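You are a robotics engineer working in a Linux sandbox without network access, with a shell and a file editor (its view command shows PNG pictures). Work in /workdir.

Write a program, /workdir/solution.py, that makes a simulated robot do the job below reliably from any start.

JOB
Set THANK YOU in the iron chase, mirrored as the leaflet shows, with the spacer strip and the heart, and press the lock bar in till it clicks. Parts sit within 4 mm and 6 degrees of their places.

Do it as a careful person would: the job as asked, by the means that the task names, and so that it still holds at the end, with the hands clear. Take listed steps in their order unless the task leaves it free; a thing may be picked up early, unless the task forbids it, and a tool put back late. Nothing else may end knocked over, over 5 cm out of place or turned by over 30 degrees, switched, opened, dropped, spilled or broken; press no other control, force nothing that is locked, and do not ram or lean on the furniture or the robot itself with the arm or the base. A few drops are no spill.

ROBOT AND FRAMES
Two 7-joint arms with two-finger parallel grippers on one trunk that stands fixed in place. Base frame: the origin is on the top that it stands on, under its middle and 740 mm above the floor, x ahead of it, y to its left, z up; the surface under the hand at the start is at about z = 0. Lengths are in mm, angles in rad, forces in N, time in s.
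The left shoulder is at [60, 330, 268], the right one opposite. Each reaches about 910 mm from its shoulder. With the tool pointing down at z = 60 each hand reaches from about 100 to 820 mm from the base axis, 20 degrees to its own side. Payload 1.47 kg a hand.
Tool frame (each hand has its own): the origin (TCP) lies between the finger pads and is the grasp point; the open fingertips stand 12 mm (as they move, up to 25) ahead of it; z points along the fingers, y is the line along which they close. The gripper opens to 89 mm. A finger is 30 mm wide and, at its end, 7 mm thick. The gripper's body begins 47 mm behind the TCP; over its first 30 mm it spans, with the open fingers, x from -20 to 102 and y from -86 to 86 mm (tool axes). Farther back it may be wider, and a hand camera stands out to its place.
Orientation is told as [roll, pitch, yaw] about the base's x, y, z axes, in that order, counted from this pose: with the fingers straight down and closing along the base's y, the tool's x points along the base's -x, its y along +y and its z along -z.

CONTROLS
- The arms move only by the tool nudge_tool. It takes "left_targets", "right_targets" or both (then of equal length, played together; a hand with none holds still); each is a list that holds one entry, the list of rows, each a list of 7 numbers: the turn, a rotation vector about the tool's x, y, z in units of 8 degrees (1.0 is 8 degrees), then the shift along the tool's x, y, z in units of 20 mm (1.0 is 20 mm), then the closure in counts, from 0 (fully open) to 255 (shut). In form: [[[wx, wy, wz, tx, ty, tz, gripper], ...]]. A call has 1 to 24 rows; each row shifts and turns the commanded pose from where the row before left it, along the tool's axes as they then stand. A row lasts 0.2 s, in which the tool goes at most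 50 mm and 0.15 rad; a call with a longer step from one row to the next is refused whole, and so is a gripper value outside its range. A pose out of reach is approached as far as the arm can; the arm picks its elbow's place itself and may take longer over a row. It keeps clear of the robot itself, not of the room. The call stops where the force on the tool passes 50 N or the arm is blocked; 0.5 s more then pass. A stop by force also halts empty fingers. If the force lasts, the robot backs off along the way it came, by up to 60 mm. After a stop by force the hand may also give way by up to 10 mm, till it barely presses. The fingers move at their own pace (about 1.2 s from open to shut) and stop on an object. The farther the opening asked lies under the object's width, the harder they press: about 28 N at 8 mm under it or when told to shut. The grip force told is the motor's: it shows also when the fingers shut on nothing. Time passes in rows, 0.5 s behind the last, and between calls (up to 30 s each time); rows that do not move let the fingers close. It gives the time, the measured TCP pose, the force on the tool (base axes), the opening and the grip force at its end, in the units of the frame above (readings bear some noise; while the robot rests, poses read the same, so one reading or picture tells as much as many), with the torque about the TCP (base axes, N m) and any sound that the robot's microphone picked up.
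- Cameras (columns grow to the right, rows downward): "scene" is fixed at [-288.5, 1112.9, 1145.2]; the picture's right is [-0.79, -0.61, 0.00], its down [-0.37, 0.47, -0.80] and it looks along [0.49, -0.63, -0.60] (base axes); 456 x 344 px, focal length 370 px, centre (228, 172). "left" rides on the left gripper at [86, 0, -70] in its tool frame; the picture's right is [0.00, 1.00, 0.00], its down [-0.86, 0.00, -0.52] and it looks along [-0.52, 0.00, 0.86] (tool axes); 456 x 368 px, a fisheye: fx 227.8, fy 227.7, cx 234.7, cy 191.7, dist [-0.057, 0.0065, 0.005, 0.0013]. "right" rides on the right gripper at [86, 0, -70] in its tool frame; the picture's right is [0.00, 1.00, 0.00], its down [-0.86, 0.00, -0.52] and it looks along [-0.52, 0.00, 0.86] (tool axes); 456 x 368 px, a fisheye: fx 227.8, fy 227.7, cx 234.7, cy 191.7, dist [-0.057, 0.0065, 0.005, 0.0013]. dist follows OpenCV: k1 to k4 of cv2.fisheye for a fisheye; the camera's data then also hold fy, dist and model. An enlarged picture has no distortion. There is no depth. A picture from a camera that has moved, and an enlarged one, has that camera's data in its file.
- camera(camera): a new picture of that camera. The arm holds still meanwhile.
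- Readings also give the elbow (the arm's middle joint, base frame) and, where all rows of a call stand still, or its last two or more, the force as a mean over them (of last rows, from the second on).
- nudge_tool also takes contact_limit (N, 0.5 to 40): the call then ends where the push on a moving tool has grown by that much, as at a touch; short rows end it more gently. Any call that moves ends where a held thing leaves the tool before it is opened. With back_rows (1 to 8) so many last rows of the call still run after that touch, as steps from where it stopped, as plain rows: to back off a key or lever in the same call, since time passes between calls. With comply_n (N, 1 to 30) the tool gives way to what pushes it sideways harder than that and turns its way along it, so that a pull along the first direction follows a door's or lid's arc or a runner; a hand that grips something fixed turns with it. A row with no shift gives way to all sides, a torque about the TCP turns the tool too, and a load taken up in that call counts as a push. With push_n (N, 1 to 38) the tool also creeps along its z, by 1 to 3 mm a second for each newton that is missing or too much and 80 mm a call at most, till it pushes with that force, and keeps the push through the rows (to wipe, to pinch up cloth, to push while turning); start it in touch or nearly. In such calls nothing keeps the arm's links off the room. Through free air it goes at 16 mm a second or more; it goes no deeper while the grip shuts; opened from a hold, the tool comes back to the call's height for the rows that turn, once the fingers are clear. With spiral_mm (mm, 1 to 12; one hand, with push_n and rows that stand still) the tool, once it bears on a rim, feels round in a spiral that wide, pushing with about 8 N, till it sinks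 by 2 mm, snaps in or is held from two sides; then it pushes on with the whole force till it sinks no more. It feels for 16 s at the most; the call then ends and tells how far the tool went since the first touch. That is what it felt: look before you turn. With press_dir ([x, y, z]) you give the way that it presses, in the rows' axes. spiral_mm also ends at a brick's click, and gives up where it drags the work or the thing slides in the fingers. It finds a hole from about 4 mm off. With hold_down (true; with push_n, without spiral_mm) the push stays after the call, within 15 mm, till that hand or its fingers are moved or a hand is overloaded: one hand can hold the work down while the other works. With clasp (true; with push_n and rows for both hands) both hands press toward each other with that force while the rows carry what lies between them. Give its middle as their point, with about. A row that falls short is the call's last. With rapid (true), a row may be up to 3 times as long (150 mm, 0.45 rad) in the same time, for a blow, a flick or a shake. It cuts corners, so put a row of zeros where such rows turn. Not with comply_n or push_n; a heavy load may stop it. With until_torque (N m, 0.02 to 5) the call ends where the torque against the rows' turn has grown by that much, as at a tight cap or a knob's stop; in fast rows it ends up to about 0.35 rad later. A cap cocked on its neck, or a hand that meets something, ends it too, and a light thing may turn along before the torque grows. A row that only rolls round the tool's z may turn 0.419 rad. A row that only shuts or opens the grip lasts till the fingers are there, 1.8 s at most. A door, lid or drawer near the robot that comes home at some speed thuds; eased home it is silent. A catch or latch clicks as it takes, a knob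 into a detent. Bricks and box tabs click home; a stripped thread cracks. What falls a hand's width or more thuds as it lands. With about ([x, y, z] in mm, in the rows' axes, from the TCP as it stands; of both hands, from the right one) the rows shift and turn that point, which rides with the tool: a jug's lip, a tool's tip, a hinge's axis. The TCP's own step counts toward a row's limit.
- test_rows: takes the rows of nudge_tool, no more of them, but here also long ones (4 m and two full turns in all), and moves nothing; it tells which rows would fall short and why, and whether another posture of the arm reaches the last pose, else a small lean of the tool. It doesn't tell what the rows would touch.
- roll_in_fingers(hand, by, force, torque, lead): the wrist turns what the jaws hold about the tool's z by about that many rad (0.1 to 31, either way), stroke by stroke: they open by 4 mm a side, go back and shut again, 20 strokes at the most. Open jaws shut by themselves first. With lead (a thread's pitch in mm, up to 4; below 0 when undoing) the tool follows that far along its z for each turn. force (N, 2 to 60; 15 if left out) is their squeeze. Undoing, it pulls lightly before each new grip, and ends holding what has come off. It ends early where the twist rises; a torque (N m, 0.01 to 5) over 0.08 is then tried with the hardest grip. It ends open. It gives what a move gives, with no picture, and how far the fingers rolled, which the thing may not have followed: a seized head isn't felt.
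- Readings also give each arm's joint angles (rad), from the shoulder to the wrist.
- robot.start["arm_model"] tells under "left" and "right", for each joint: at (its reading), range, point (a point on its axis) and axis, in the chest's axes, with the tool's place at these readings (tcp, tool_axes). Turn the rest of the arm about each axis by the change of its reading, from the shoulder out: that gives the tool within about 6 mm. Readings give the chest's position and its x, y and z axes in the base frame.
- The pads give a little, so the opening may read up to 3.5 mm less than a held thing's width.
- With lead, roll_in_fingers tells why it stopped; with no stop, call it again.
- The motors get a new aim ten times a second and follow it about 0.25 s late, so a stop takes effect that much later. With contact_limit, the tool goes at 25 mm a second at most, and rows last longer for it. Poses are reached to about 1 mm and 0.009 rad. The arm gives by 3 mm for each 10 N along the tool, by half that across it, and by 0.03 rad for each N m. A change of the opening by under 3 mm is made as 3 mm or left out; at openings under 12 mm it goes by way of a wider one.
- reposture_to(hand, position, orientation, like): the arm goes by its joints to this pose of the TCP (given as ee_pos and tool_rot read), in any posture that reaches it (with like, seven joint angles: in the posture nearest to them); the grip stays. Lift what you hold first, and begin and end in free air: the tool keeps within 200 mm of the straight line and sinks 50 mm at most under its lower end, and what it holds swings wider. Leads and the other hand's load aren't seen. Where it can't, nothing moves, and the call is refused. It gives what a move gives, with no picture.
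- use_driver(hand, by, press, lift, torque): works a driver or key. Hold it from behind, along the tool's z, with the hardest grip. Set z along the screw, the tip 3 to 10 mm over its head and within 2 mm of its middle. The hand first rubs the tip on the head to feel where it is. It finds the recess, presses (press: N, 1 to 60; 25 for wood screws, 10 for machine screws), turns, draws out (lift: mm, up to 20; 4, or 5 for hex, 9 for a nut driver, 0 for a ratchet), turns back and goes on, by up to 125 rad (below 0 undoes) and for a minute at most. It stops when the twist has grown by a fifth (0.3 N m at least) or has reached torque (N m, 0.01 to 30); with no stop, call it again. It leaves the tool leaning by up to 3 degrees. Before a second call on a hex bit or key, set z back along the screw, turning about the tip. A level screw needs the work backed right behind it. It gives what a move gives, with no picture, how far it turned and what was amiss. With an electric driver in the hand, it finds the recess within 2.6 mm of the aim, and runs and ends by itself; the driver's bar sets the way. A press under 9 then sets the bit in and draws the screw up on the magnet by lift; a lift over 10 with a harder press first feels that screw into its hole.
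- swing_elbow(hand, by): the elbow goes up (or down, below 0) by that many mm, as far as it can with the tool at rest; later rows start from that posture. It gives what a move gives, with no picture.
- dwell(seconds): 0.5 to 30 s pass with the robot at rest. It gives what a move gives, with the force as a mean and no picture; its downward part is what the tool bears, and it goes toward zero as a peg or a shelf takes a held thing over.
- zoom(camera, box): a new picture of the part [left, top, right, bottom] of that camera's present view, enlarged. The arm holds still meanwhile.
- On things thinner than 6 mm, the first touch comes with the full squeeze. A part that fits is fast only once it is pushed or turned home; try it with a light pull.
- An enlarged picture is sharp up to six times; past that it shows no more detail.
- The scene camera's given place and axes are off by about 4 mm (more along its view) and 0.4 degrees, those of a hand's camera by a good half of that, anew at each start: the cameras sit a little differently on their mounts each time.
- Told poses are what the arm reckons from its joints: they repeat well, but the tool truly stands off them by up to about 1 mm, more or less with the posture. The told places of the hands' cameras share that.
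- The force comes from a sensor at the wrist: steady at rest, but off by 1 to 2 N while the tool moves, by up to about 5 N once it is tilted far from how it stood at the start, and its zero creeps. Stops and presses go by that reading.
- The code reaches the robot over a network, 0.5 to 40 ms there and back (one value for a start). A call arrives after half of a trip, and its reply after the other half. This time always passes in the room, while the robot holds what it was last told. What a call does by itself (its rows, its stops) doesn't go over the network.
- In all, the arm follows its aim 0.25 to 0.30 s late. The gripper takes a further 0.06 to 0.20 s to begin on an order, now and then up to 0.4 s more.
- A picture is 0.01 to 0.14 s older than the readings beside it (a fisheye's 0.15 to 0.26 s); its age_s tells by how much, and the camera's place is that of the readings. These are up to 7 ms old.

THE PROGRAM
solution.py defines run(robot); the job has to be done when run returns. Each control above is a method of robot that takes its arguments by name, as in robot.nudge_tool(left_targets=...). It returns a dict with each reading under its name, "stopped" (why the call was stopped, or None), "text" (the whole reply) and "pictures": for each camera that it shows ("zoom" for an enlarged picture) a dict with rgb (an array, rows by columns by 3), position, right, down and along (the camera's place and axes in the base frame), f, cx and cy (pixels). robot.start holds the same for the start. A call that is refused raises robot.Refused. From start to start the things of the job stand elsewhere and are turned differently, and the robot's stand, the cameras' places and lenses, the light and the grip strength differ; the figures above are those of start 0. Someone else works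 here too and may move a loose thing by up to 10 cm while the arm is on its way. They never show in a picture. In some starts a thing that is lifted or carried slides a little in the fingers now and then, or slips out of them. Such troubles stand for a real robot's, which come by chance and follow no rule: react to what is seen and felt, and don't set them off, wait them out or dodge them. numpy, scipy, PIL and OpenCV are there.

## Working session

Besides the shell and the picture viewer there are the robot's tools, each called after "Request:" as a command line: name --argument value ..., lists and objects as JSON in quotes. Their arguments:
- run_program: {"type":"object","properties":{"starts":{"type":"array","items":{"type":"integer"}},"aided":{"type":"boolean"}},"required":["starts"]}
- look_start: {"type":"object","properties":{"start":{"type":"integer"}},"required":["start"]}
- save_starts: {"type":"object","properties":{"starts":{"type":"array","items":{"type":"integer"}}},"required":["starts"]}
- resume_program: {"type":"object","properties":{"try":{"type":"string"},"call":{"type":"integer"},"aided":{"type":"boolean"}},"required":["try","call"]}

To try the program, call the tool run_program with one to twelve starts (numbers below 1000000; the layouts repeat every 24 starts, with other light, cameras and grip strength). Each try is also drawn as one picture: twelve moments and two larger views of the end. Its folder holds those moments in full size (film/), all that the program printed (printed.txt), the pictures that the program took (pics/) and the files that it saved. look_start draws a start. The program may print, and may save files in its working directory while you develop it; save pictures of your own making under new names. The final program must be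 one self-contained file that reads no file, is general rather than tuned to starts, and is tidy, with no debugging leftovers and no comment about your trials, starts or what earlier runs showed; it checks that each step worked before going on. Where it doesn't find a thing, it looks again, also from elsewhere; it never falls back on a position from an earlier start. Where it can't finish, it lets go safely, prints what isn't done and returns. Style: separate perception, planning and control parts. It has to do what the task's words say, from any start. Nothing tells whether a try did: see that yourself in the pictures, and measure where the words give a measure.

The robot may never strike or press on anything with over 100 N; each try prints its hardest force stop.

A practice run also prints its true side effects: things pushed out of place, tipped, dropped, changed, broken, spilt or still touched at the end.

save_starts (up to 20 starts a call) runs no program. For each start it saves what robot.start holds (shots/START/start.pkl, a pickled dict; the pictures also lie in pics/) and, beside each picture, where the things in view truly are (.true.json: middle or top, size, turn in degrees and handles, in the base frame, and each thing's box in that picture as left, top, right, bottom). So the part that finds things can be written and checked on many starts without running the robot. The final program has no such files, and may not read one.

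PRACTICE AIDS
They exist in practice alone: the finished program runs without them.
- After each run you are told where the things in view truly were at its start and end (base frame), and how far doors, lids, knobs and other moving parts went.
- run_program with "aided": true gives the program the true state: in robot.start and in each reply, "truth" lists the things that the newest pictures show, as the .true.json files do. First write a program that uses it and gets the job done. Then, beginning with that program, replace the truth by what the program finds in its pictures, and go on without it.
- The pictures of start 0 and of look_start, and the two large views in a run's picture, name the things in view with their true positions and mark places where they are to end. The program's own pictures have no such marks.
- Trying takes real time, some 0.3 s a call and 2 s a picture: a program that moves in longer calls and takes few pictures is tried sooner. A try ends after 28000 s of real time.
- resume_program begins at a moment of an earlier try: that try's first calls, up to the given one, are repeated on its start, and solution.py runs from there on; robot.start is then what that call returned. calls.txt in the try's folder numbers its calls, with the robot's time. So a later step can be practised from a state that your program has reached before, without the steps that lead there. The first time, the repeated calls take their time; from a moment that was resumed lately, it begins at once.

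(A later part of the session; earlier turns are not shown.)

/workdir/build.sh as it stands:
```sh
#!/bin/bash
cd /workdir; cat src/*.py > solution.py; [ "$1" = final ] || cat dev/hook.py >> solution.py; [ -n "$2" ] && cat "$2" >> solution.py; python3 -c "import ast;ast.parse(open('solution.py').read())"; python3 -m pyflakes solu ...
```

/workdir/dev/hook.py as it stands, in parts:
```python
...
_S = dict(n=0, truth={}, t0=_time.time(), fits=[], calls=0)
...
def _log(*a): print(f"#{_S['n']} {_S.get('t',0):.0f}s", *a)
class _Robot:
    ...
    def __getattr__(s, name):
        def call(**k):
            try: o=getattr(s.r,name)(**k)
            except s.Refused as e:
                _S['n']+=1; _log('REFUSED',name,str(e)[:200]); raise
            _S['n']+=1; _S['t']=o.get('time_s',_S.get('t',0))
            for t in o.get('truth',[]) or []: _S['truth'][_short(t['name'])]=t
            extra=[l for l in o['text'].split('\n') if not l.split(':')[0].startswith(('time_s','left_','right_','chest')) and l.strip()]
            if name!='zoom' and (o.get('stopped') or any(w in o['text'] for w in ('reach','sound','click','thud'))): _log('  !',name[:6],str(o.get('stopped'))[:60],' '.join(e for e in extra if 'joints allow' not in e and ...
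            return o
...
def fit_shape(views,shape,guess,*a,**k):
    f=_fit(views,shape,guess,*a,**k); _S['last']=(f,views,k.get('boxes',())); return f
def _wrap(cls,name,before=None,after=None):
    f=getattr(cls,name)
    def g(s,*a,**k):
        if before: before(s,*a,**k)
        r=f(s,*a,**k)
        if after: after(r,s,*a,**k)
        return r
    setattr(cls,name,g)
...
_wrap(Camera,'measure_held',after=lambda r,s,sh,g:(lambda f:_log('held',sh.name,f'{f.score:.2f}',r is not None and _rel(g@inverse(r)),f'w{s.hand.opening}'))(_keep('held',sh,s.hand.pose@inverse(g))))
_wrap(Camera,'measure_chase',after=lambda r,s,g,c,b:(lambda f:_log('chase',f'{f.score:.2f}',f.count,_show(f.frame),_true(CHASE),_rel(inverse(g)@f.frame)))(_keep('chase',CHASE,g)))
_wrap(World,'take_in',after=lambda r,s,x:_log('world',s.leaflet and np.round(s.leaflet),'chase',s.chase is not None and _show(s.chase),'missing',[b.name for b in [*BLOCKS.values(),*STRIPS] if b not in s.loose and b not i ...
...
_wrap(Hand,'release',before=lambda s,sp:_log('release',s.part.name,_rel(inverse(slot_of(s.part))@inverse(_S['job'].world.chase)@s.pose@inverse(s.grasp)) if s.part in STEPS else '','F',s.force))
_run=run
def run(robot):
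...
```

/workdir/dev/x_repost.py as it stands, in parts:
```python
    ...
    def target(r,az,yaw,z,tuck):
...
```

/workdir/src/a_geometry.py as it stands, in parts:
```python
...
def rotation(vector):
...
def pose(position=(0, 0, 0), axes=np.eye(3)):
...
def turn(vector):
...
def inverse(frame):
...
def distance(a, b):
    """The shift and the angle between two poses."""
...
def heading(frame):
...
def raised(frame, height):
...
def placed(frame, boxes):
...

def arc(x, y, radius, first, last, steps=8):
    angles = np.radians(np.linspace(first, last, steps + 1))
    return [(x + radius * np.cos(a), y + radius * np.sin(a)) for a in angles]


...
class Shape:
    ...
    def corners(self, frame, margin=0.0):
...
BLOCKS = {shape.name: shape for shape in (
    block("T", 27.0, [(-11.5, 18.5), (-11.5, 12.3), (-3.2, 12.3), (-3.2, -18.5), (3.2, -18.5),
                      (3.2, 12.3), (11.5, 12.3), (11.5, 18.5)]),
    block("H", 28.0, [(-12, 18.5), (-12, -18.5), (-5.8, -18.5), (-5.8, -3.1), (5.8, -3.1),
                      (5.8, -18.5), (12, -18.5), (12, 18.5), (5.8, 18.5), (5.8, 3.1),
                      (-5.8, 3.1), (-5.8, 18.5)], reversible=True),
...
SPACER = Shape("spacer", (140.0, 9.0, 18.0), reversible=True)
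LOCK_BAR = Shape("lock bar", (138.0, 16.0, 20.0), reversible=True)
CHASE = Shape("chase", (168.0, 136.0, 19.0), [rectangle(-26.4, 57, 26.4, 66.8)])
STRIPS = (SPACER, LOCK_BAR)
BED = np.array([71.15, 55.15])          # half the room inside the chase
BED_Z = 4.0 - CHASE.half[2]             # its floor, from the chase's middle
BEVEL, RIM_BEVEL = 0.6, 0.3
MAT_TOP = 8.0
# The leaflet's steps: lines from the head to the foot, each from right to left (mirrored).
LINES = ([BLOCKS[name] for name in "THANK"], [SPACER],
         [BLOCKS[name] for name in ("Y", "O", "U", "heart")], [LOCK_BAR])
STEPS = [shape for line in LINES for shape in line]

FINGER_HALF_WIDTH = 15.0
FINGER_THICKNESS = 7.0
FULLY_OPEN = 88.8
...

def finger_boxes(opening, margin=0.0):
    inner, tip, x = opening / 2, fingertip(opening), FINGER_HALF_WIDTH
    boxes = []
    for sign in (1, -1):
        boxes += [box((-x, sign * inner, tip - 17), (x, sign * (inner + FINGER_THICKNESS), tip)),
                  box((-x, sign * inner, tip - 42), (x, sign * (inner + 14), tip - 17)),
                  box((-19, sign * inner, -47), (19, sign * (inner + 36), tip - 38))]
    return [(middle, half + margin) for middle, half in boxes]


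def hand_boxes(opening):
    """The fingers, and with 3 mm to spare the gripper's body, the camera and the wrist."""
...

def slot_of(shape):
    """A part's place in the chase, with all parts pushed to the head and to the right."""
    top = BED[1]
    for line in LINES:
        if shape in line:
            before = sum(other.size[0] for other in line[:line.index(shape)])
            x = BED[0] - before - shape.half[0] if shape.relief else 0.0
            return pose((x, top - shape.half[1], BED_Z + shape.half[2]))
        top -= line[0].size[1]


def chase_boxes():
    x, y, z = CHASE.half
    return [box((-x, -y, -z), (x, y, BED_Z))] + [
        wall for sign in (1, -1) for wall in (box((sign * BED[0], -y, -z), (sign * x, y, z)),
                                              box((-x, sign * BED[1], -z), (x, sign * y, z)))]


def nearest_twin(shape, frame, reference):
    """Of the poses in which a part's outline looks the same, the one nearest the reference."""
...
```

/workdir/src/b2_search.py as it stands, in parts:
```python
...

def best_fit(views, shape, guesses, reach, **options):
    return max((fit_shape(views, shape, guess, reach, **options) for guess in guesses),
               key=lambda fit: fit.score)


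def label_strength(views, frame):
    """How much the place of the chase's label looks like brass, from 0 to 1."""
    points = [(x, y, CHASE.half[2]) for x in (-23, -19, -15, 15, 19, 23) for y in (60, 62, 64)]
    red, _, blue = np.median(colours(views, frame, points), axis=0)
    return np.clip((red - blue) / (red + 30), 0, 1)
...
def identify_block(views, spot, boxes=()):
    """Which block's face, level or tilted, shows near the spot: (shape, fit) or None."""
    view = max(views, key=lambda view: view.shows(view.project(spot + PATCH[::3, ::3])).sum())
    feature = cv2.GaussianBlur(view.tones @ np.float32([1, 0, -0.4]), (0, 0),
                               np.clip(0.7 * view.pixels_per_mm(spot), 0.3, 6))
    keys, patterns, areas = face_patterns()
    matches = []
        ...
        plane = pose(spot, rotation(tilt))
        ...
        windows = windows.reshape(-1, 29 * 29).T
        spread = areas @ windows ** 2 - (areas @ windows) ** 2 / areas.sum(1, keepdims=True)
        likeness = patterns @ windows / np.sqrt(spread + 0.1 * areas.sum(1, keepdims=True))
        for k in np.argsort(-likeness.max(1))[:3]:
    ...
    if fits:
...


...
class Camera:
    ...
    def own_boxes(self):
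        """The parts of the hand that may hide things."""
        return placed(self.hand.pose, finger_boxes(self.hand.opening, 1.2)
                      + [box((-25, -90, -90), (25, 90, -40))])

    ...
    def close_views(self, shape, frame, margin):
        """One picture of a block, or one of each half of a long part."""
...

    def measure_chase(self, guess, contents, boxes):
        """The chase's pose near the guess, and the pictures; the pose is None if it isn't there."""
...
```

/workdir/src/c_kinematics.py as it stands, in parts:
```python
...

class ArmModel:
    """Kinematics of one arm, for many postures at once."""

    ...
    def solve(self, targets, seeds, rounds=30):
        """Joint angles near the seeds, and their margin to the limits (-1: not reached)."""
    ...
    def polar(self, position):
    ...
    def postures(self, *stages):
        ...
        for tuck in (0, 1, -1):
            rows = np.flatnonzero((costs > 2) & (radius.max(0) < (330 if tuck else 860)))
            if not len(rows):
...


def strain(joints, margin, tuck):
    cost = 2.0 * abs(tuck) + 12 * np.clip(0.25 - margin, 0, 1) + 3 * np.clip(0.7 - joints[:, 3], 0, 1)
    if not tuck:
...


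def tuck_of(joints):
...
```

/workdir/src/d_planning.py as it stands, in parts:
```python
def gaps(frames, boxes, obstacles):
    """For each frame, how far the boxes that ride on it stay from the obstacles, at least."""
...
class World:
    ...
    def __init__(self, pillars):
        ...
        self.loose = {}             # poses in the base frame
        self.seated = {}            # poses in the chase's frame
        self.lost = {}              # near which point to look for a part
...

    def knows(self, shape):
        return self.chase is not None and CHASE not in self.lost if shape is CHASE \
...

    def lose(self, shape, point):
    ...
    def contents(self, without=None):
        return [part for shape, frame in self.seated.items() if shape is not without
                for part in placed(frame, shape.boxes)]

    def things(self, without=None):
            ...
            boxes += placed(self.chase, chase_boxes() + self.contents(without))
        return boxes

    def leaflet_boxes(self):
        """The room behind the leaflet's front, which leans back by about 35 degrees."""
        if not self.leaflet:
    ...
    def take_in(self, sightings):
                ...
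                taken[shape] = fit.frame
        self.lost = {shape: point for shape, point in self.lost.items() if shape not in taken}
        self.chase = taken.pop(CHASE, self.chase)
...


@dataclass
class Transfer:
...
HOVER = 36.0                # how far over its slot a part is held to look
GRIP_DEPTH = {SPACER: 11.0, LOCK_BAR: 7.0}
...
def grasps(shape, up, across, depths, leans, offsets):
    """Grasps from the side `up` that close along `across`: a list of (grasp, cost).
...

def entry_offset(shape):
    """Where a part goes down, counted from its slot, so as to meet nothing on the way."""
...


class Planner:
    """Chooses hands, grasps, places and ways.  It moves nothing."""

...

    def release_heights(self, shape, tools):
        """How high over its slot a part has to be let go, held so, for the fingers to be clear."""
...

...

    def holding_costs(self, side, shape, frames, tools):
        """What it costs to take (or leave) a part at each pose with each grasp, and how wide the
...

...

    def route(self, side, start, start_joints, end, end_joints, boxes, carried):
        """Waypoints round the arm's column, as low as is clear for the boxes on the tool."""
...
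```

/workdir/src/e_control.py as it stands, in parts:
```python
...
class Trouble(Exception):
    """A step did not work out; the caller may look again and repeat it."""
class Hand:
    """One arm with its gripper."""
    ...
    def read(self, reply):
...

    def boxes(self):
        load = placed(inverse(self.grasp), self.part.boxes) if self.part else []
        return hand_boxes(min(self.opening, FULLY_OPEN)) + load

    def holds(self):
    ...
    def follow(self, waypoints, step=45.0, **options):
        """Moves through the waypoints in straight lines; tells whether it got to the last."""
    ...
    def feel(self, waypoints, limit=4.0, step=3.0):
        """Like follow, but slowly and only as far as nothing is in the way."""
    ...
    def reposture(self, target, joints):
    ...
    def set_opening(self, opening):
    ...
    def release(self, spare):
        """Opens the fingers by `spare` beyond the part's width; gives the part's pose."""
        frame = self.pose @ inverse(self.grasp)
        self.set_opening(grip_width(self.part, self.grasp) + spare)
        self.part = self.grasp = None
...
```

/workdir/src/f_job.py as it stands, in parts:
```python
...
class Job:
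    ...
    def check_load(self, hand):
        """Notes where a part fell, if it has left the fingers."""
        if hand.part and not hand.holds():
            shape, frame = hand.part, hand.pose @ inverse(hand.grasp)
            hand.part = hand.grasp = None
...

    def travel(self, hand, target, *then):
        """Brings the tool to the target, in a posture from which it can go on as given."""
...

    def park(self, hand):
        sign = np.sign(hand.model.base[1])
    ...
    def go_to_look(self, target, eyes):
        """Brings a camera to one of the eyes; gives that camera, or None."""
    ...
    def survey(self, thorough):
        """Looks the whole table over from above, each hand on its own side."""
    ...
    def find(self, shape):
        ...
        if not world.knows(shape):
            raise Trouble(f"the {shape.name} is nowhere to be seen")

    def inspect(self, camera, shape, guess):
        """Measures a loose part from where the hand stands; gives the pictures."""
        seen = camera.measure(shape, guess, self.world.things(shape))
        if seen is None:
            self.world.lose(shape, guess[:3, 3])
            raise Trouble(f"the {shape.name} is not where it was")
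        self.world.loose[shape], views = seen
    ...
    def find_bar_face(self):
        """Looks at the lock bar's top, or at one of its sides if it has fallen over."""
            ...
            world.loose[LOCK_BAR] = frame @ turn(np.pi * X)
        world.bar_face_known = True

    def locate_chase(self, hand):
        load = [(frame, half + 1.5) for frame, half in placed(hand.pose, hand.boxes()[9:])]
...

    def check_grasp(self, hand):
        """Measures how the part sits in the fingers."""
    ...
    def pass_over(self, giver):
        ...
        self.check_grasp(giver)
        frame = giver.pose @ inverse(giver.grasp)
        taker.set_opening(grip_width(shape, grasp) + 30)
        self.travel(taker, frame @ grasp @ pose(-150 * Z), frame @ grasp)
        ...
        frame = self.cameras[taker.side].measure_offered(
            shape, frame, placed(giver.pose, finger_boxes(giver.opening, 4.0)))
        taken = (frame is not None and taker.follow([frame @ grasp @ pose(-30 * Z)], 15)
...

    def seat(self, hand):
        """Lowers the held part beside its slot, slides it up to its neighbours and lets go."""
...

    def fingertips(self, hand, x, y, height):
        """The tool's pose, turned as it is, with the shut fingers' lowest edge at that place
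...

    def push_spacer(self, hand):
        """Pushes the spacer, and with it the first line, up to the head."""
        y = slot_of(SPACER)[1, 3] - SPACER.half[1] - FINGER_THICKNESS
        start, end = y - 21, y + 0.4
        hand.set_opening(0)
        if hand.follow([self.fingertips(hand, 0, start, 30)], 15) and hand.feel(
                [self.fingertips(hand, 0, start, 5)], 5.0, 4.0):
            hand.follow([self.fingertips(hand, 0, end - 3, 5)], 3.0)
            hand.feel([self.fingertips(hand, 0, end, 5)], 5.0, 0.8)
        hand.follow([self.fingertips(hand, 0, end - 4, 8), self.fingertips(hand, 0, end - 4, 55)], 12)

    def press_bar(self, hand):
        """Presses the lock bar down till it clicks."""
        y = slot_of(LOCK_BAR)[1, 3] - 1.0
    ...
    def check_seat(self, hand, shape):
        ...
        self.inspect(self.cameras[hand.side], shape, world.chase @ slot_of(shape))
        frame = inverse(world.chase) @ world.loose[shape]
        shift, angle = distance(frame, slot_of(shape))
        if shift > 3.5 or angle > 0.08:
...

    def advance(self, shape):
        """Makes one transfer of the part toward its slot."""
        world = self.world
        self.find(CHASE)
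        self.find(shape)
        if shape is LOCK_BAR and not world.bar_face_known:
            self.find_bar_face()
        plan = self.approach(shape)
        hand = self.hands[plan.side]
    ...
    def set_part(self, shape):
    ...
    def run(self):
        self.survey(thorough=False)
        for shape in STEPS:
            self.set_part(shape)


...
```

View /workdir/m1.png

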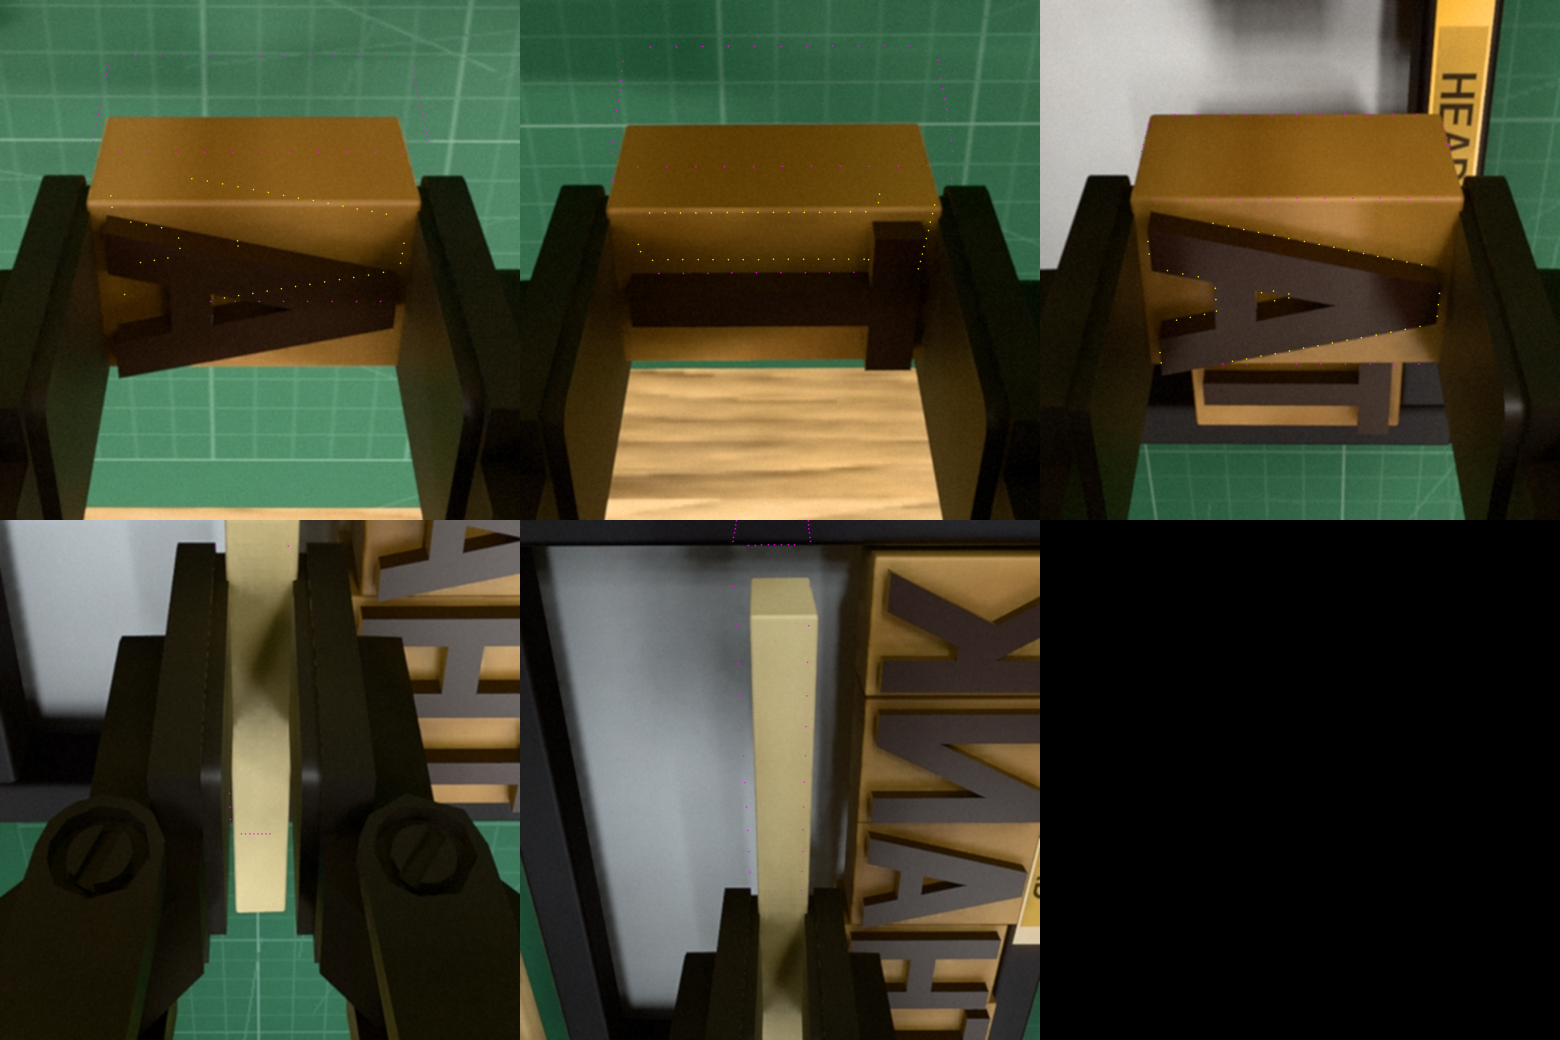

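```bash
cd /workdir && python3 - <<'EOF'
def sub(p,a,b,new):
    s=open(p).read(); i=s.index(a); j=s.index(b,i) if b else len(s)
    open(p,'w').write(s[:i]+new+s[j:])
def rep(p,a,b):
    s=open(p).read(); assert s.count(a)==1,(p,a,s.count(a)); open(p,'w').write(s.replace(a,b))

# geometry
rep('src/a_geometry.py',"BEVEL, RIM_BEVEL = 0.6, 0.3\n","RIM_HEIGHT = 15.0                       # over the floor\nBEVEL, RIM_BEVEL = 0.6, 0.3\n")
rep('src/a_geometry.py',"STEPS = [shape for line in LINES for shape in line]\n",
"""STEPS = [shape for line in LINES for shape in line]
# What room is left in the full chase, along a line and across the lines.
PLAY = 2 * BED - (SPACER.size[0], sum(line[0].size[1] for line in LINES))
""")
sub('src/a_geometry.py',"def slot_of(shape):","def chase_boxes",'''def neighbours(shape):
    """The parts to the right of a part in its line, and the lines above it."""
    k = [shape in line for line in LINES].index(True)
    return LINES[k][:LINES[k].index(shape)], LINES[:k]


def slot_of(shape):
    """A part's place in the chase, with all parts pushed to the head and to the right."""
    before, above = neighbours(shape)
    x = BED[0] - sum(other.size[0] for other in before) - shape.half[0] if shape.relief else 0.0
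    y = BED[1] - sum(line[0].size[1] for line in above) - shape.half[1]
    return pose((x, y, BED_Z + shape.half[2]))


''')

# perception
rep('src/b2_search.py','''def best_fit(views, shape, guesses, reach, **options):
    return max((fit_shape(views, shape, guess, reach, **options) for guess in guesses),
               key=lambda fit: fit.score)
''','''def best_fit(views, shape, guesses, reach, **options):
    return max((fit_shape(views, shape, guess, reach, **options) for guess in guesses),
               key=lambda fit: fit.score)


def spread(frame, reach, heights=(0,)):
    """Poses around a frame, shifted in its own plane and to the given heights."""
    return [frame @ pose(shift) for shift in product((0, -reach, reach), (0, -reach, reach), heights)]
''')
sub('src/b2_search.py',"    def measure_chase(",None,'''    def measure_chase(self, guess, contents, boxes, rough):
        """The chase's pose near the guess, or None.  Only a rough guess is tilted to fit."""
        views = self.close_views(CHASE, guess, (10, 10, 0))
        boxes = boxes + self.own_boxes() + grown(placed(guess, contents), 1.5)
        guesses, slack = spread(guess, 3.5), (5, 5, 1.5, 0.001, 0.001, 0.1)
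        if rough:
            level = pose(guess[:3, 3], rotation(heading(guess) * Z))
            guesses = spread(guess, 5, (-3, 3)) + spread(level, 5, (-3, 3))
            slack = (5, 5, 4, 0.05, 0.05, 0.1)
        fit = best_fit(views, CHASE, guesses, 3.5, boxes=boxes, slack=slack)
        if not rough:
            guesses = spread(pose(fit.frame[:3, 3], guess[:3, :3]), 1.2)
        fit = best_fit(views, CHASE, guesses if not rough else spread(fit.frame, 1.2), 1.5,
                       boxes=boxes, slack=slack)
        return fit.frame if fit.score > 0.6 else None
''')
sub('src/b2_search.py',"        fit = best_fit(views, CHASE, guesses, 3.5, boxes=boxes, slack=slack)",None,'''        fit = best_fit(views, CHASE, guesses, 3.5, boxes=boxes, slack=slack)
        fit = best_fit(views, CHASE, spread(fit.frame, 1.2), 1.5, boxes=boxes, slack=slack)
        return fit.frame if fit.score > 0.6 else None
''')
rep('src/a_geometry.py','''def arc(x, y''','''def grown(boxes, margin):
    return [(middle, half + margin) for middle, half in boxes]


def arc(x, y''')
rep('src/a_geometry.py','def finger_boxes(opening, margin=0.0):','def finger_boxes(opening):')
rep('src/a_geometry.py','''    return [(middle, half + margin) for middle, half in boxes]


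def hand_boxes''','''    return boxes


def hand_boxes''')
rep('src/b2_search.py',"finger_boxes(self.hand.opening, 1.2)","grown(finger_boxes(self.hand.opening), 1.2)")
rep('src/b2_search.py',"        spread = areas @","        variance = areas @")
rep('src/b2_search.py',"np.sqrt(spread + 0.1","np.sqrt(variance + 0.1")

# kinematics
rep('src/c_kinematics.py',"(costs > 2) &","(costs > TUCK_COST) &")
rep('src/c_kinematics.py',"    cost = 2.0 * abs(tuck) + 12 * np.clip(0.25 - margin, 0, 1) + 3 * np.clip(0.7 - joints[:, 3], 0, 1)",
"    cost = (TUCK_COST * abs(tuck) + 12 * np.clip(0.25 - margin, 0, 1)\n            + 3 * np.clip(0.7 - joints[:, 3], 0, 1))")
rep('src/c_kinematics.py',"class ArmModel:","TUCK_COST = 7.0\n\n\nclass ArmModel:")

# planning
P='src/d_planning.py'
sub(P,"        self.seated = {}","    def knows",'''        self.seated = {}            # how far each sticks out of its slot, to the left and the foot
        self.lost = {}              # near which point to look for a thing
        self.glimpsed = set()       # what has not been seen from close by yet

''')
rep(P,'''        return [part for shape, frame in self.seated.items() if shape is not without
                for part in placed(frame, shape.boxes)]''','''        return [part for shape in self.seated if shape is not without
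                for part in placed(slot_of(shape), shape.boxes)]''')
sub(P,"        self.lost = {shape: point for","@dataclass",'''        for shape, frame in taken.items():
            known = self.chase if shape is CHASE else self.loose.get(shape)
            if self.lost.pop(shape, None) is None and known is not None:
                shift, angle = distance(known, nearest_twin(shape, frame, known))
                if shift < 8 and angle < 0.15:
                    continue
            self.glimpsed.add(shape)
            if shape is CHASE:
                self.chase = frame
            else:
                self.loose[shape] = frame


''')
sub(P,"def entry_offset(shape):","class Planner",'')
sub(P,"    def release_heights(","    def holding_costs(",'''    def entry(self, shape):
        """Where a part goes down, counted from its slot, so as to miss its neighbours."""
        before, above = neighbours(shape)
        x, y = {SPACER: (-3.5, -16.0), LOCK_BAR: (0.0, -3.5)}.get(shape, (-4.0, -3.0))
        for other in before[-1:]:
            x += self.world.seated[other][0]
        for line in above[-1:]:
            y += min(self.world.seated[other][1] for other in line)
        return np.array([x, y, 0.0])

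    def release_heights(self, shape, tools, reserve=0.0):
        """How high over its slot a part has to be let go, held so, for the fingers to be clear."""
        obstacles = chase_boxes() + self.world.contents(shape)
        fingers = finger_boxes(shape.size[1] + 3)
        spots = [self.entry(shape)]
        if shape is not SPACER:
            spots += [0 * X, reserve * (X - Y)]
        heights = np.full(len(tools), np.inf)
        for height in np.arange(14.0, -0.1, -0.5):
            room = [gaps(pose(spot + height * Z) @ slot_of(shape) @ np.array(tools), fingers,
                         obstacles) for spot in spots]
            heights[np.min(room, 0) > 0.9] = height
        return heights

    def seating_grasps(self, shape):
        """For each hand, the grasps with which it can put the part in its slot, cheapest first."""
        offsets = (-24, -12, 0, 12, 24) if shape in STRIPS else (-12, -8, -5, -2, 0, 2, 5, 8, 12)
        options = grasps(shape, Z, Y, [GRIP_DEPTH.get(shape, 8.0)], (0, 0.3, -0.3, 0.55, -0.55),
                         offsets)
        tools, costs = np.array([tool for tool, _ in options]), np.array([c for _, c in options])
        heights = self.release_heights(shape, tools, reserve=2.0)
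        costs += 0.4 * (heights - heights.min()) if heights.min() < np.inf else np.inf
        slot = self.world.chase @ pose(self.entry(shape)) @ slot_of(shape)
        low = np.array([slot @ pose(min(h, 14) * Z) @ tool for h, tool in zip(heights, tools)])
        obstacles = self.world.obstacles(slot[:3, 3], shape)
        costs[gaps(low, hand_boxes(shape.size[1] + 3), obstacles) < 0.3] = np.inf
        options = {}
        for side, model in self.models.items():
            total = costs + model.postures(slot @ pose(HOVER * Z) @ tools, low)[1]
            options[side] = [(tools[k], total[k]) for k in np.argsort(total) if total[k] < np.inf]
        return options

''')
rep(P,"    def route(self",'''    def stops(self, side, start, end, joints):
        """Poses at or near the end, each with a posture like `joints`, to which to go by joints."""
        model = self.models[side]
        column, azimuth = pose((*model.base, 0)), model.polar(end[:3, 3])[1]
        back = 0.0 if tuck_of(joints) else model.polar(start[:3, 3])[1] - azimuth
        poses, seeds = [], []
        for swing, out, spin in product((0, back / 2, back), (0, 50), (0, 0.9, -0.9)):
            outward = pose(out * rotation(azimuth * Z) @ X)
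            poses.append(column @ turn(swing * Z) @ inverse(column) @ outward @ end @ turn(spin * Z))
            seeds.append(joints + model.sense * np.array([swing, 0, 0, 0, 0, 0, spin]))
        postures, margins = model.solve(np.array(poses), seeds)
        clear = gaps(poses, hand_boxes(FULLY_OPEN), self.world.obstacles(end[:3, 3])) > 30
        return [(poses[k], postures[k]) for k in np.flatnonzero(clear & (margins > 0.1))]

    def route(self''')

# control
rep('src/e_control.py','''    def boxes(self):
        load = placed(inverse(self.grasp), self.part.boxes) if self.part else []
        return hand_boxes(min(self.opening, FULLY_OPEN)) + load
''','''    def load_boxes(self):
        return placed(inverse(self.grasp), self.part.boxes) if self.part else []

    def boxes(self):
        return hand_boxes(min(self.opening, FULLY_OPEN)) + self.load_boxes()

    def part_pose(self):
        return self.pose @ inverse(self.grasp)
''')
rep('src/e_control.py',"        frame = self.pose @ inverse(self.grasp)\n","        frame = self.part_pose()\n")

# job
J='src/f_job.py'
rep(J,"hand.part, hand.pose @ inverse(hand.grasp)","hand.part, hand.part_pose()")
sub(J,"    def travel(","    def park(",'''    def change_posture(self, hand, target, joints):
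        """Goes by the joints to a pose over the target or near that."""
        for height in (200, 280):
            hand.follow([raised(hand.aim, height)])
            self.check_load(hand)
            for level in np.linspace(target[2, 3], height, 4):
                (joints,), _ = hand.model.solve(raised(target, level)[None], [joints], 12)
            for stop in self.planner.stops(hand.side, hand.aim, raised(target, height), joints):
                if hand.reposture(*stop):
                    return self.check_load(hand)
                self.check_load(hand)
        raise Trouble("the arm found no way")

    def travel(self, hand, target, *then):
        """Brings the tool to the target, in a posture from which it can go on as given."""
        (joints,), (cost,) = hand.model.postures([target], *([later] for later in then))
        if cost == np.inf:
            raise Trouble("out of reach")
        tuck, (shift, angle) = tuck_of(joints), distance(hand.pose, target)
        by_rows = tuck == tuck_of(hand.joints) and (not tuck or (shift < 60 and angle < 0.5))
        for by_joints in (False, True) if by_rows else (True,):
            if by_joints:
                self.change_posture(hand, target, joints)
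            arrived = hand.follow(self.planner.route(hand.side, hand.aim, hand.joints, target,
                                                     joints, hand.boxes(), hand.part))
            self.check_load(hand)
            if arrived:
                return
        raise Trouble("the arm did not get there")

''')
rep(J,'''            raise Trouble(f"the {shape.name} is nowhere to be seen")
''','''            raise Trouble(f"the {shape.name} is nowhere to be seen")
        if shape in world.glimpsed:
            if shape is CHASE:
                self.look_at_chase()
            if shape is LOCK_BAR:
                self.find_bar_face()
            world.glimpsed.remove(shape)
''')
rep(J,"        world.bar_face_known = True\n","")
sub(J,"    def locate_chase(","    def check_grasp(",'''    def locate_chase(self, hand, rough=False):
        world = self.world
        frame = self.cameras[hand.side].measure_chase(
            world.chase, world.contents(), grown(placed(hand.pose, hand.load_boxes()), 1.5), rough)
        if frame is None:
            world.lose(CHASE, world.chase[:3, 3])
            raise Trouble("the chase is not where it was")
        world.chase = frame

    def look_at_chase(self):
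        middle = self.world.chase[:3, 3]
        camera = self.go_to_look(middle, [middle + (dx, dy, 220) for dx, dy in
                                          ((0, 0), (60, 0), (-60, 0), (0, 60), (0, -60), (120, 0))])
        if camera is None:
            raise Trouble("no view of the chase")
        self.locate_chase(camera.hand, rough=True)

''')
rep(J,"placed(giver.pose, finger_boxes(giver.opening, 4.0))","placed(giver.pose, grown(finger_boxes(giver.opening), 4.0))")
rep(J,"        frame = giver.pose @ inverse(giver.grasp)\n","        frame = giver.part_pose()\n")
sub(J,"    def seat(self","    def fingertips(",'''    def over_slot(self, hand, offset, dip=0.0):
        """The tool's pose with its part at an offset from the slot, the right end lower by `dip`."""
        return self.world.chase @ pose(offset) @ slot_of(hand.part) @ turn(dip * Y) @ hand.grasp

    def offset(self, hand):
        """Where the held part is, counted from its slot."""
        return (inverse(self.world.chase @ slot_of(hand.part)) @ hand.part_pose())[:3, 3]

    def sink(self, hand, spot, height, dip=0.0):
        """Lowers the held part by feel; tells whether it got about as far down as asked."""
        if not hand.feel([self.over_slot(hand, (*spot[:2], height), dip)], 4.0, 2.0):
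            self.check_load(hand)
            if self.offset(hand)[2] > height + 3:
                return False
            hand.shift(1.0 * Z)
        return True

    def slide(self, hand, axis, back):
        """Slides the held part along an axis of the chase till it touches, and then a little back;
        if it touches nothing, it ends in line with its slot."""
        direction = self.world.chase[:3, axis]
        hand.feel([pose((2.5 - self.offset(hand)[axis]) * direction) @ hand.aim], 4.0, 0.7)
        self.check_load(hand)
        beyond = self.offset(hand)[axis]
        hand.shift(-(back if hand.reply["stopped"] else beyond + back) * direction)

    def lower(self, hand, height):
        """Brings the held part down beside its neighbours, and up to them.

        A part with little room first rides just over the rim till it touches the far side of
        its gap; the spacer, which has rim at both ends, dips its right end for that.
        """
        shape, spot = hand.part, self.planner.entry(hand.part)
        dip = 0.07 * (shape is SPACER)
        hand.follow([self.over_slot(hand, spot + 29 * Z, dip)], 10)
        if any(shape is line[-1] for line in LINES):
            axis = int(shape is LOCK_BAR)
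            if not self.sink(hand, spot, RIM_HEIGHT + (0 if dip else 2), dip):
                return False
            self.slide(hand, axis, PLAY[axis] / 2)
            spot = self.offset(hand)
        if not self.sink(hand, spot, height):
            return False
        if shape.relief:
            self.slide(hand, 1, 0.5)
            self.slide(hand, 0, 0.3)
        return True

    def seat(self, hand):
        """Puts the held part in its slot, measuring both from just above it."""
        shape, entry = hand.part, self.planner.entry(hand.part)
        self.travel(hand, self.over_slot(hand, entry + HOVER * Z), self.over_slot(hand, entry + 8 * Z))
        for _ in range(4):
            self.check_grasp(hand)
            self.locate_chase(hand)
            height, = self.planner.release_heights(shape, [hand.grasp])
            if height == np.inf:
                raise Trouble(f"the {shape.name} has slid too far in the fingers")
            if np.linalg.norm(self.offset(hand) - entry - HOVER * Z) < 8:
                if self.lower(hand, height + 0.3):
                    hand.release(4.5)
                    self.world.seated[shape] = np.zeros(2)
                    hand.shift(35 * self.world.chase[:3, 2], 10)
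                    return
                hand.shift((HOVER - self.offset(hand)[2]) * self.world.chase[:3, 2], 10)
            hand.follow([self.over_slot(hand, entry + HOVER * Z)], 15)
        raise Trouble(f"the {shape.name} does not go in")

''')
sub(J,"    def push_spacer(","    def press_bar(",'''    def push_spacer(self, hand):
        """Pushes the spacer, and with it the first line, up to the head."""
        end = slot_of(SPACER)[1, 3] - SPACER.half[1] - FINGER_THICKNESS
        start = end + self.planner.entry(SPACER)[1] - 8
        hand.set_opening(0)
        if (hand.follow([self.fingertips(hand, 0, start, 30)], 15)
                and hand.feel([self.fingertips(hand, 0, start, 5)], 5.0, 4.0)
                and hand.feel([self.fingertips(hand, 0, end - 4, 5)], 4.0, 2.5)):
            hand.feel([self.fingertips(hand, 0, end + 2.5, 5)], 4.0, 0.7)
        hand.shift(-4 * self.world.chase[:3, 1])
        hand.shift(50 * self.world.chase[:3, 2], 12)

''')
sub(J,"        frame = inverse(world.chase) @ world.loose[shape]\n","    def advance(",'''        frame = inverse(world.chase @ slot_of(shape)) @ world.loose[shape]
        shift, angle = distance(frame, np.eye(4))
        if shift > 7 or abs(frame[2, 3]) > 3 or angle > 0.14 or frame[2, 2] < np.cos(0.07):
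            raise Trouble(f"the {shape.name} lies {shift:.0f} mm and {angle:.2f} rad off its slot")
        del world.loose[shape]
        world.seated[shape] = np.minimum((shape.corners(frame).min(0) + shape.half)[:2], 0)

''')
rep(J,'''        if shape is LOCK_BAR and not world.bar_face_known:
            self.find_bar_face()
''','')
rep(J,'''        """Makes one transfer of the part toward its slot."""
        world = self.world
''','''        """Makes one transfer of the part toward its slot."""
''')
rep(J,'''        self.survey(thorough=False)
        for shape in STEPS:
            self.set_part(shape)
''','''        self.survey(thorough=False)
        for shape in STEPS:
            self.set_part(shape)
''')

# hook
H='dev/hook.py'
rep(H,"def _wrap(cls","""_best=best_fit
def best_fit(views,shape,guesses,reach,**k):
    f=_best(views,shape,guesses,reach,**k); _S['last']=(f,views,k.get('boxes',())); return f
def _wrap(cls""")
rep(H,"lambda r,s,g,c,b:(","lambda r,s,g,c,b,ro:(")
sub(H,"_run=run",None,'''def _off(j,h): return (j.offset(h).round(1),h.force.round(0)) if h.part else None
_wrap(Job,'sink',after=lambda r,s,h,sp,he,d=0:_log(' sink',r,f'to {he:.1f}',bool(h.reply['stopped']),_off(s,h)))
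_feel=Hand.feel
def _f(s,w,*a,**k):
    r=_feel(s,w,*a,**k)
    if s.part in STEPS and _S.get('slide'): _log(' slide touch',not r,_off(_S['job'],s))
    return r
Hand.feel=_f
_wrap(Job,'slide',before=lambda s,*a:_S.update(slide=1),after=lambda r,s,*a:_S.update(slide=0))
_wrap(Job,'check_seat',after=lambda r,s,h,sh:_log('SEATED',sh.name,s.world.seated[sh].round(1)))
_NAMES={**BLOCKS,'spacer':SPACER,'lock bar':LOCK_BAR,'chase':CHASE}
def _save(job,shape):
    w=job.world; nm=lambda d:{k.name:v for k,v in d.items()}
    st=dict(call=_S['calls'],n=_S['n'],mat=w.mat,leaflet=w.leaflet,chase=w.chase,loose=nm(w.loose),seated=nm(w.seated),lost=nm(w.lost),glimpsed=[k.name for k in w.glimpsed],active=job.active.side,
        hands={k:(h.aim,h.closure,job.cameras[k].mount_error) for k,h in job.hands.items()},truth=_S['truth'],
        start={**{k:v for k,v in _S['start'].items() if k in('arm_model','chest position')},'pictures':{k:{**{a:b for a,b in v.items() if a!='rgb'},'shape':v['rgb'].shape} for k,v in _S['start']['pictures'].items()}})
    if all(h.part is None for h in job.hands.values()):
        _S.setdefault('states',[]).append(st); _log('STATE',shape.name)
_wrap(Job,'advance',before=_save)
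_run=run
RESUME=None
def run(robot):
    r=_Robot(robot)
    if RESUME:
        st=RESUME['start']
        r.start={**robot.start,**st,'pictures':{k:{**v,'rgb':np.zeros(v['shape'],np.uint8)} for k,v in st['pictures'].items()}}
        _S.update(n=RESUME['n'],calls=RESUME['call'],truth=RESUME['truth'])
    _S['start']=r.start
    init=Job.__init__
    def i2(s,r):
        init(s,r); _S['job']=s
        if RESUME:
            w=s.world; un=lambda d:{_NAMES[k]:v for k,v in d.items()}
            w.mat,w.leaflet,w.chase=RESUME['mat'],RESUME['leaflet'],RESUME['chase']
            w.loose,w.seated,w.lost=un(RESUME['loose']),un(RESUME['seated']),un(RESUME['lost'])
            w.glimpsed={_NAMES[k] for k in RESUME['glimpsed']}; s.active=s.hands[RESUME['active']]
            for k,h in s.hands.items(): h.aim,h.closure,s.cameras[k].mount_error=RESUME['hands'][k]
            sv,sp=s.survey,s.set_part
            s.survey=lambda thorough: thorough and sv(thorough)
            s.set_part=lambda sh: sh in w.seated or sp(sh)
    Job.__init__=i2
    try: _run(r)
    finally:
        _pickle.dump(_S['fits'],open('fits.pkl','wb')); _pickle.dump(_S.get('states'),open('states.pkl','wb')); _log('real',round(_time.time()-_S['t0']),'cpu',round(_time.process_time()))
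''')
rep(H,"            _S['n']+=1; _S['t']","            _S['n']+=1; _S['calls']+=1; _S['t']")
rep(H,"""_log('  !',name[:6],str(o.get('stopped'))[:60],' '.join(e for e in extra if 'joints allow' not in e and not e.startswith('stopped in'))[:200],""",
"""(lambda e:(e or not k.get('contact_limit')) and _log('  !',name[:6],e,""")
rep(H,"""o.get(('left' if 'left_targets' in k else 'right')+'_wrist_force'))""","""o.get(('left' if 'left_targets' in k else 'right')+'_wrist_force')))(' '.join(e for e in extra if 'joints allow' not in e and 'changed by as much' not in e)[:260])""")
EOF
cat > dev/resume.py <<'EOF'
import sys,glob,pickle,base64
d=glob.glob(f'/workdir/runs/{sys.argv[1]}*')[0]
st=[s for s in pickle.load(open(d+'/states.pkl','rb')) if s['n']==int(sys.argv[2])][0]
open('/workdir/dev/x_resume.py','w').write(f"\nimport base64 as _b\nRESUME=_pickle.loads(_b.b64decode({base64.b64encode(pickle.dumps(st))!r}))\n"+(open(sys.argv[3]).read() if len(sys.argv)>3 else ''))
print(d,'call',st['call'])
EOF
./build.sh; tail -3 runs/011_start0/calls.txt
```

```text
2053 solution.py
763 1194.1 s nudge_tool
764 1199.5 s nudge_tool
765 1203.0 s nudge_tool
```

Request:
run_program --starts '[0]' --aided true

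```text
start 0: the program ran to its end; ended at 702 s after 596 calls; force stops 0; side effects: none; picture: runs/013_start0/film.png
truly, at the start (base frame, mm): iron chase middle [295.0, 150.0, 18.0], turned -90.0 degrees; letter t block middle [494.0, 337.0, 20.0], turned -112.0 degrees; letter h block middle [349.0, -5.0, 20.0], turned -102.0 degrees; letter a block middle [195.0, 473.0, 16.0], turned -158.0 degrees; letter n block middle [137.0, 35.0, 12.0], turned -172.0 degrees; letter k block middle [221.0, 561.0, 20.0], turned 134.0 degrees; letter y block middle [339.0, 359.0, 20.0], turned -84.0 degrees; letter o block middle [416.0, 303.0, 20.0], turned -75.0 degrees; letter u block middle [238.0, -94.0, 20.0], turned -6.0 degrees; heart block middle [357.0, -91.0, 20.0], turned -75.0 degrees; spacer strip middle [207.0, 305.0, 17.0], turned 158.0 degrees; lock bar middle [399.0, 413.0, 16.0], turned 89.0 degrees; letter l block middle [360.0, 510.0, 20.0], turned -100.0 degrees; green work mat middle [360.0, 150.0, 4.0], turned -90.0 degrees; letter e block middle [275.0, 370.0, 20.0], turned -86.0 degrees; wood type leaflet middle [634.0, 340.0, 133.0], turned -90.0 degrees
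truly, at the end (base frame, mm): iron chase middle [295.0, 150.0, 18.0], turned -90.0 degrees; letter t block middle [329.0, 92.0, 24.0], turned -90.0 degrees; letter h block middle [329.0, 120.0, 24.0], turned 90.0 degrees; letter a block middle [329.0, 149.0, 24.0], turned -90.0 degrees; letter n block middle [329.0, 179.0, 24.0], turned 90.0 degrees; letter k block middle [329.0, 206.0, 24.0], turned -90.0 degrees; letter y block middle [339.0, 359.0, 20.0], turned -84.0 degrees; letter o block middle [416.0, 303.0, 20.0], turned -75.0 degrees; letter u block middle [238.0, -94.0, 20.0], turned -6.0 degrees; heart block middle [357.0, -91.0, 20.0], turned -75.0 degrees; spacer strip middle [299.0, 149.0, 17.0], turned -90.0 degrees; lock bar middle [399.0, 413.0, 16.0], turned 90.0 degrees; letter l block middle [360.0, 510.0, 20.0], turned -100.0 degrees
352 470s mount left [-0.69 1.70 -1.42 r[-0.   0.1  0. ]]
#364 477s mount left [-0.69 1.70 -1.42 r[-0.   0.1  0. ]]
#374 488s mount right [0.15 0.41 -2.25 r[-0.1 -0.1  0.1]]
#383 494s mount right [0.15 0.41 -2.25 r[-0.1 -0.1  0.1]]
#391 494s world [535. 133. 552.] chase (296.5,148.8,17.3 y-90.0 T0.3) missing ['spacer'] off []
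Again: the spacer is nowhere to be seen.
#391 494s STATE spacer
#397 503s world [535. 133. 552.] chase (296.5,148.8,17.3 y-90.0 T0.3) missing ['spacer'] off []
#401 518s mount left [-0.69 1.70 -1.42 r[-0.   0.1  0. ]]
#416 526s mount left [-0.69 1.70 -1.42 r[-0.   0.1  0. ]]
#427 537s mount right [0.15 0.41 -2.25 r[-0.1 -0.1  0.1]]
#435 543s mount right [0.15 0.41 -2.25 r[-0.1 -0.1  0.1]]
#442 543s world [535. 133. 552.] chase (295.1,150.3,28.4 y-89.7 T6.1) missing ['spacer'] off []
Again: the spacer is nowhere to be seen.
#442 543s STATE spacer
#446 551s chase 0.75 414 (295.1,149.7,19.7 y-90.0 T3.6) true(295,150,18.0 y-90 T0) [0.28 -0.83 -8.68 r[-2.2  1.9 -0.5]]
#452 559s world [535. 133. 552.] chase (295.1,149.7,19.7 y-90.0 T3.6) missing ['spacer'] off []
#456 574s mount left [-0.69 1.70 -1.42 r[-0.   0.1  0. ]]
#468 581s mount left [-0.69 1.70 -1.42 r[-0.   0.1  0. ]]
#477 592s mount right [0.15 0.41 -2.25 r[-0.1 -0.1  0.1]]
#485 598s mount right [0.15 0.41 -2.25 r[-0.1 -0.1  0.1]]
#493 598s world [535. 133. 552.] chase (295.1,149.7,19.7 y-90.0 T3.6) missing ['spacer'] off []
Again: the spacer is nowhere to be seen.
#493 598s STATE spacer
#499 607s world [535. 133. 552.] chase (295.1,149.7,19.7 y-90.0 T3.6) missing ['spacer'] off []
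#503 623s mount left [-0.69 1.70 -1.42 r[-0.   0.1  0. ]]
#514 629s mount left [-0.69 1.70 -1.42 r[-0.   0.1  0. ]]
#528 641s mount right [0.15 0.41 -2.25 r[-0.1 -0.1  0.1]]
#536 648s mount right [0.15 0.41 -2.25 r[-0.1 -0.1  0.1]]
#543 648s world [535. 133. 552.] chase (295.1,149.7,19.7 y-90.0 T3.6) missing ['spacer'] off []
Again: the spacer is nowhere to be seen.
#543 648s STATE spacer
#549 656s world [535. 133. 552.] chase (295.1,149.7,19.7 y-90.0 T3.6) missing ['spacer'] off []
#553 672s mount left [-0.69 1.70 -1.42 r[-0.   0.1  0. ]]
#565 678s mount left [-0.69 1.70 -1.42 r[-0.   0.1  0. ]]
#579 690s mount right [0.15 0.41 -2.25 r[-0.1 -0.1  0.1]]
#588 696s mount right [0.15 0.41 -2.25 r[-0.1 -0.1  0.1]]
#594 696s world [535. 133. 552.] chase (295.1,149.7,19.7 y-90.0 T3.6) missing ['spacer'] off []
Again: the spacer is nowhere to be seen.
Not done: the spacer is not set.
#596 702s real 740 cpu 116
```

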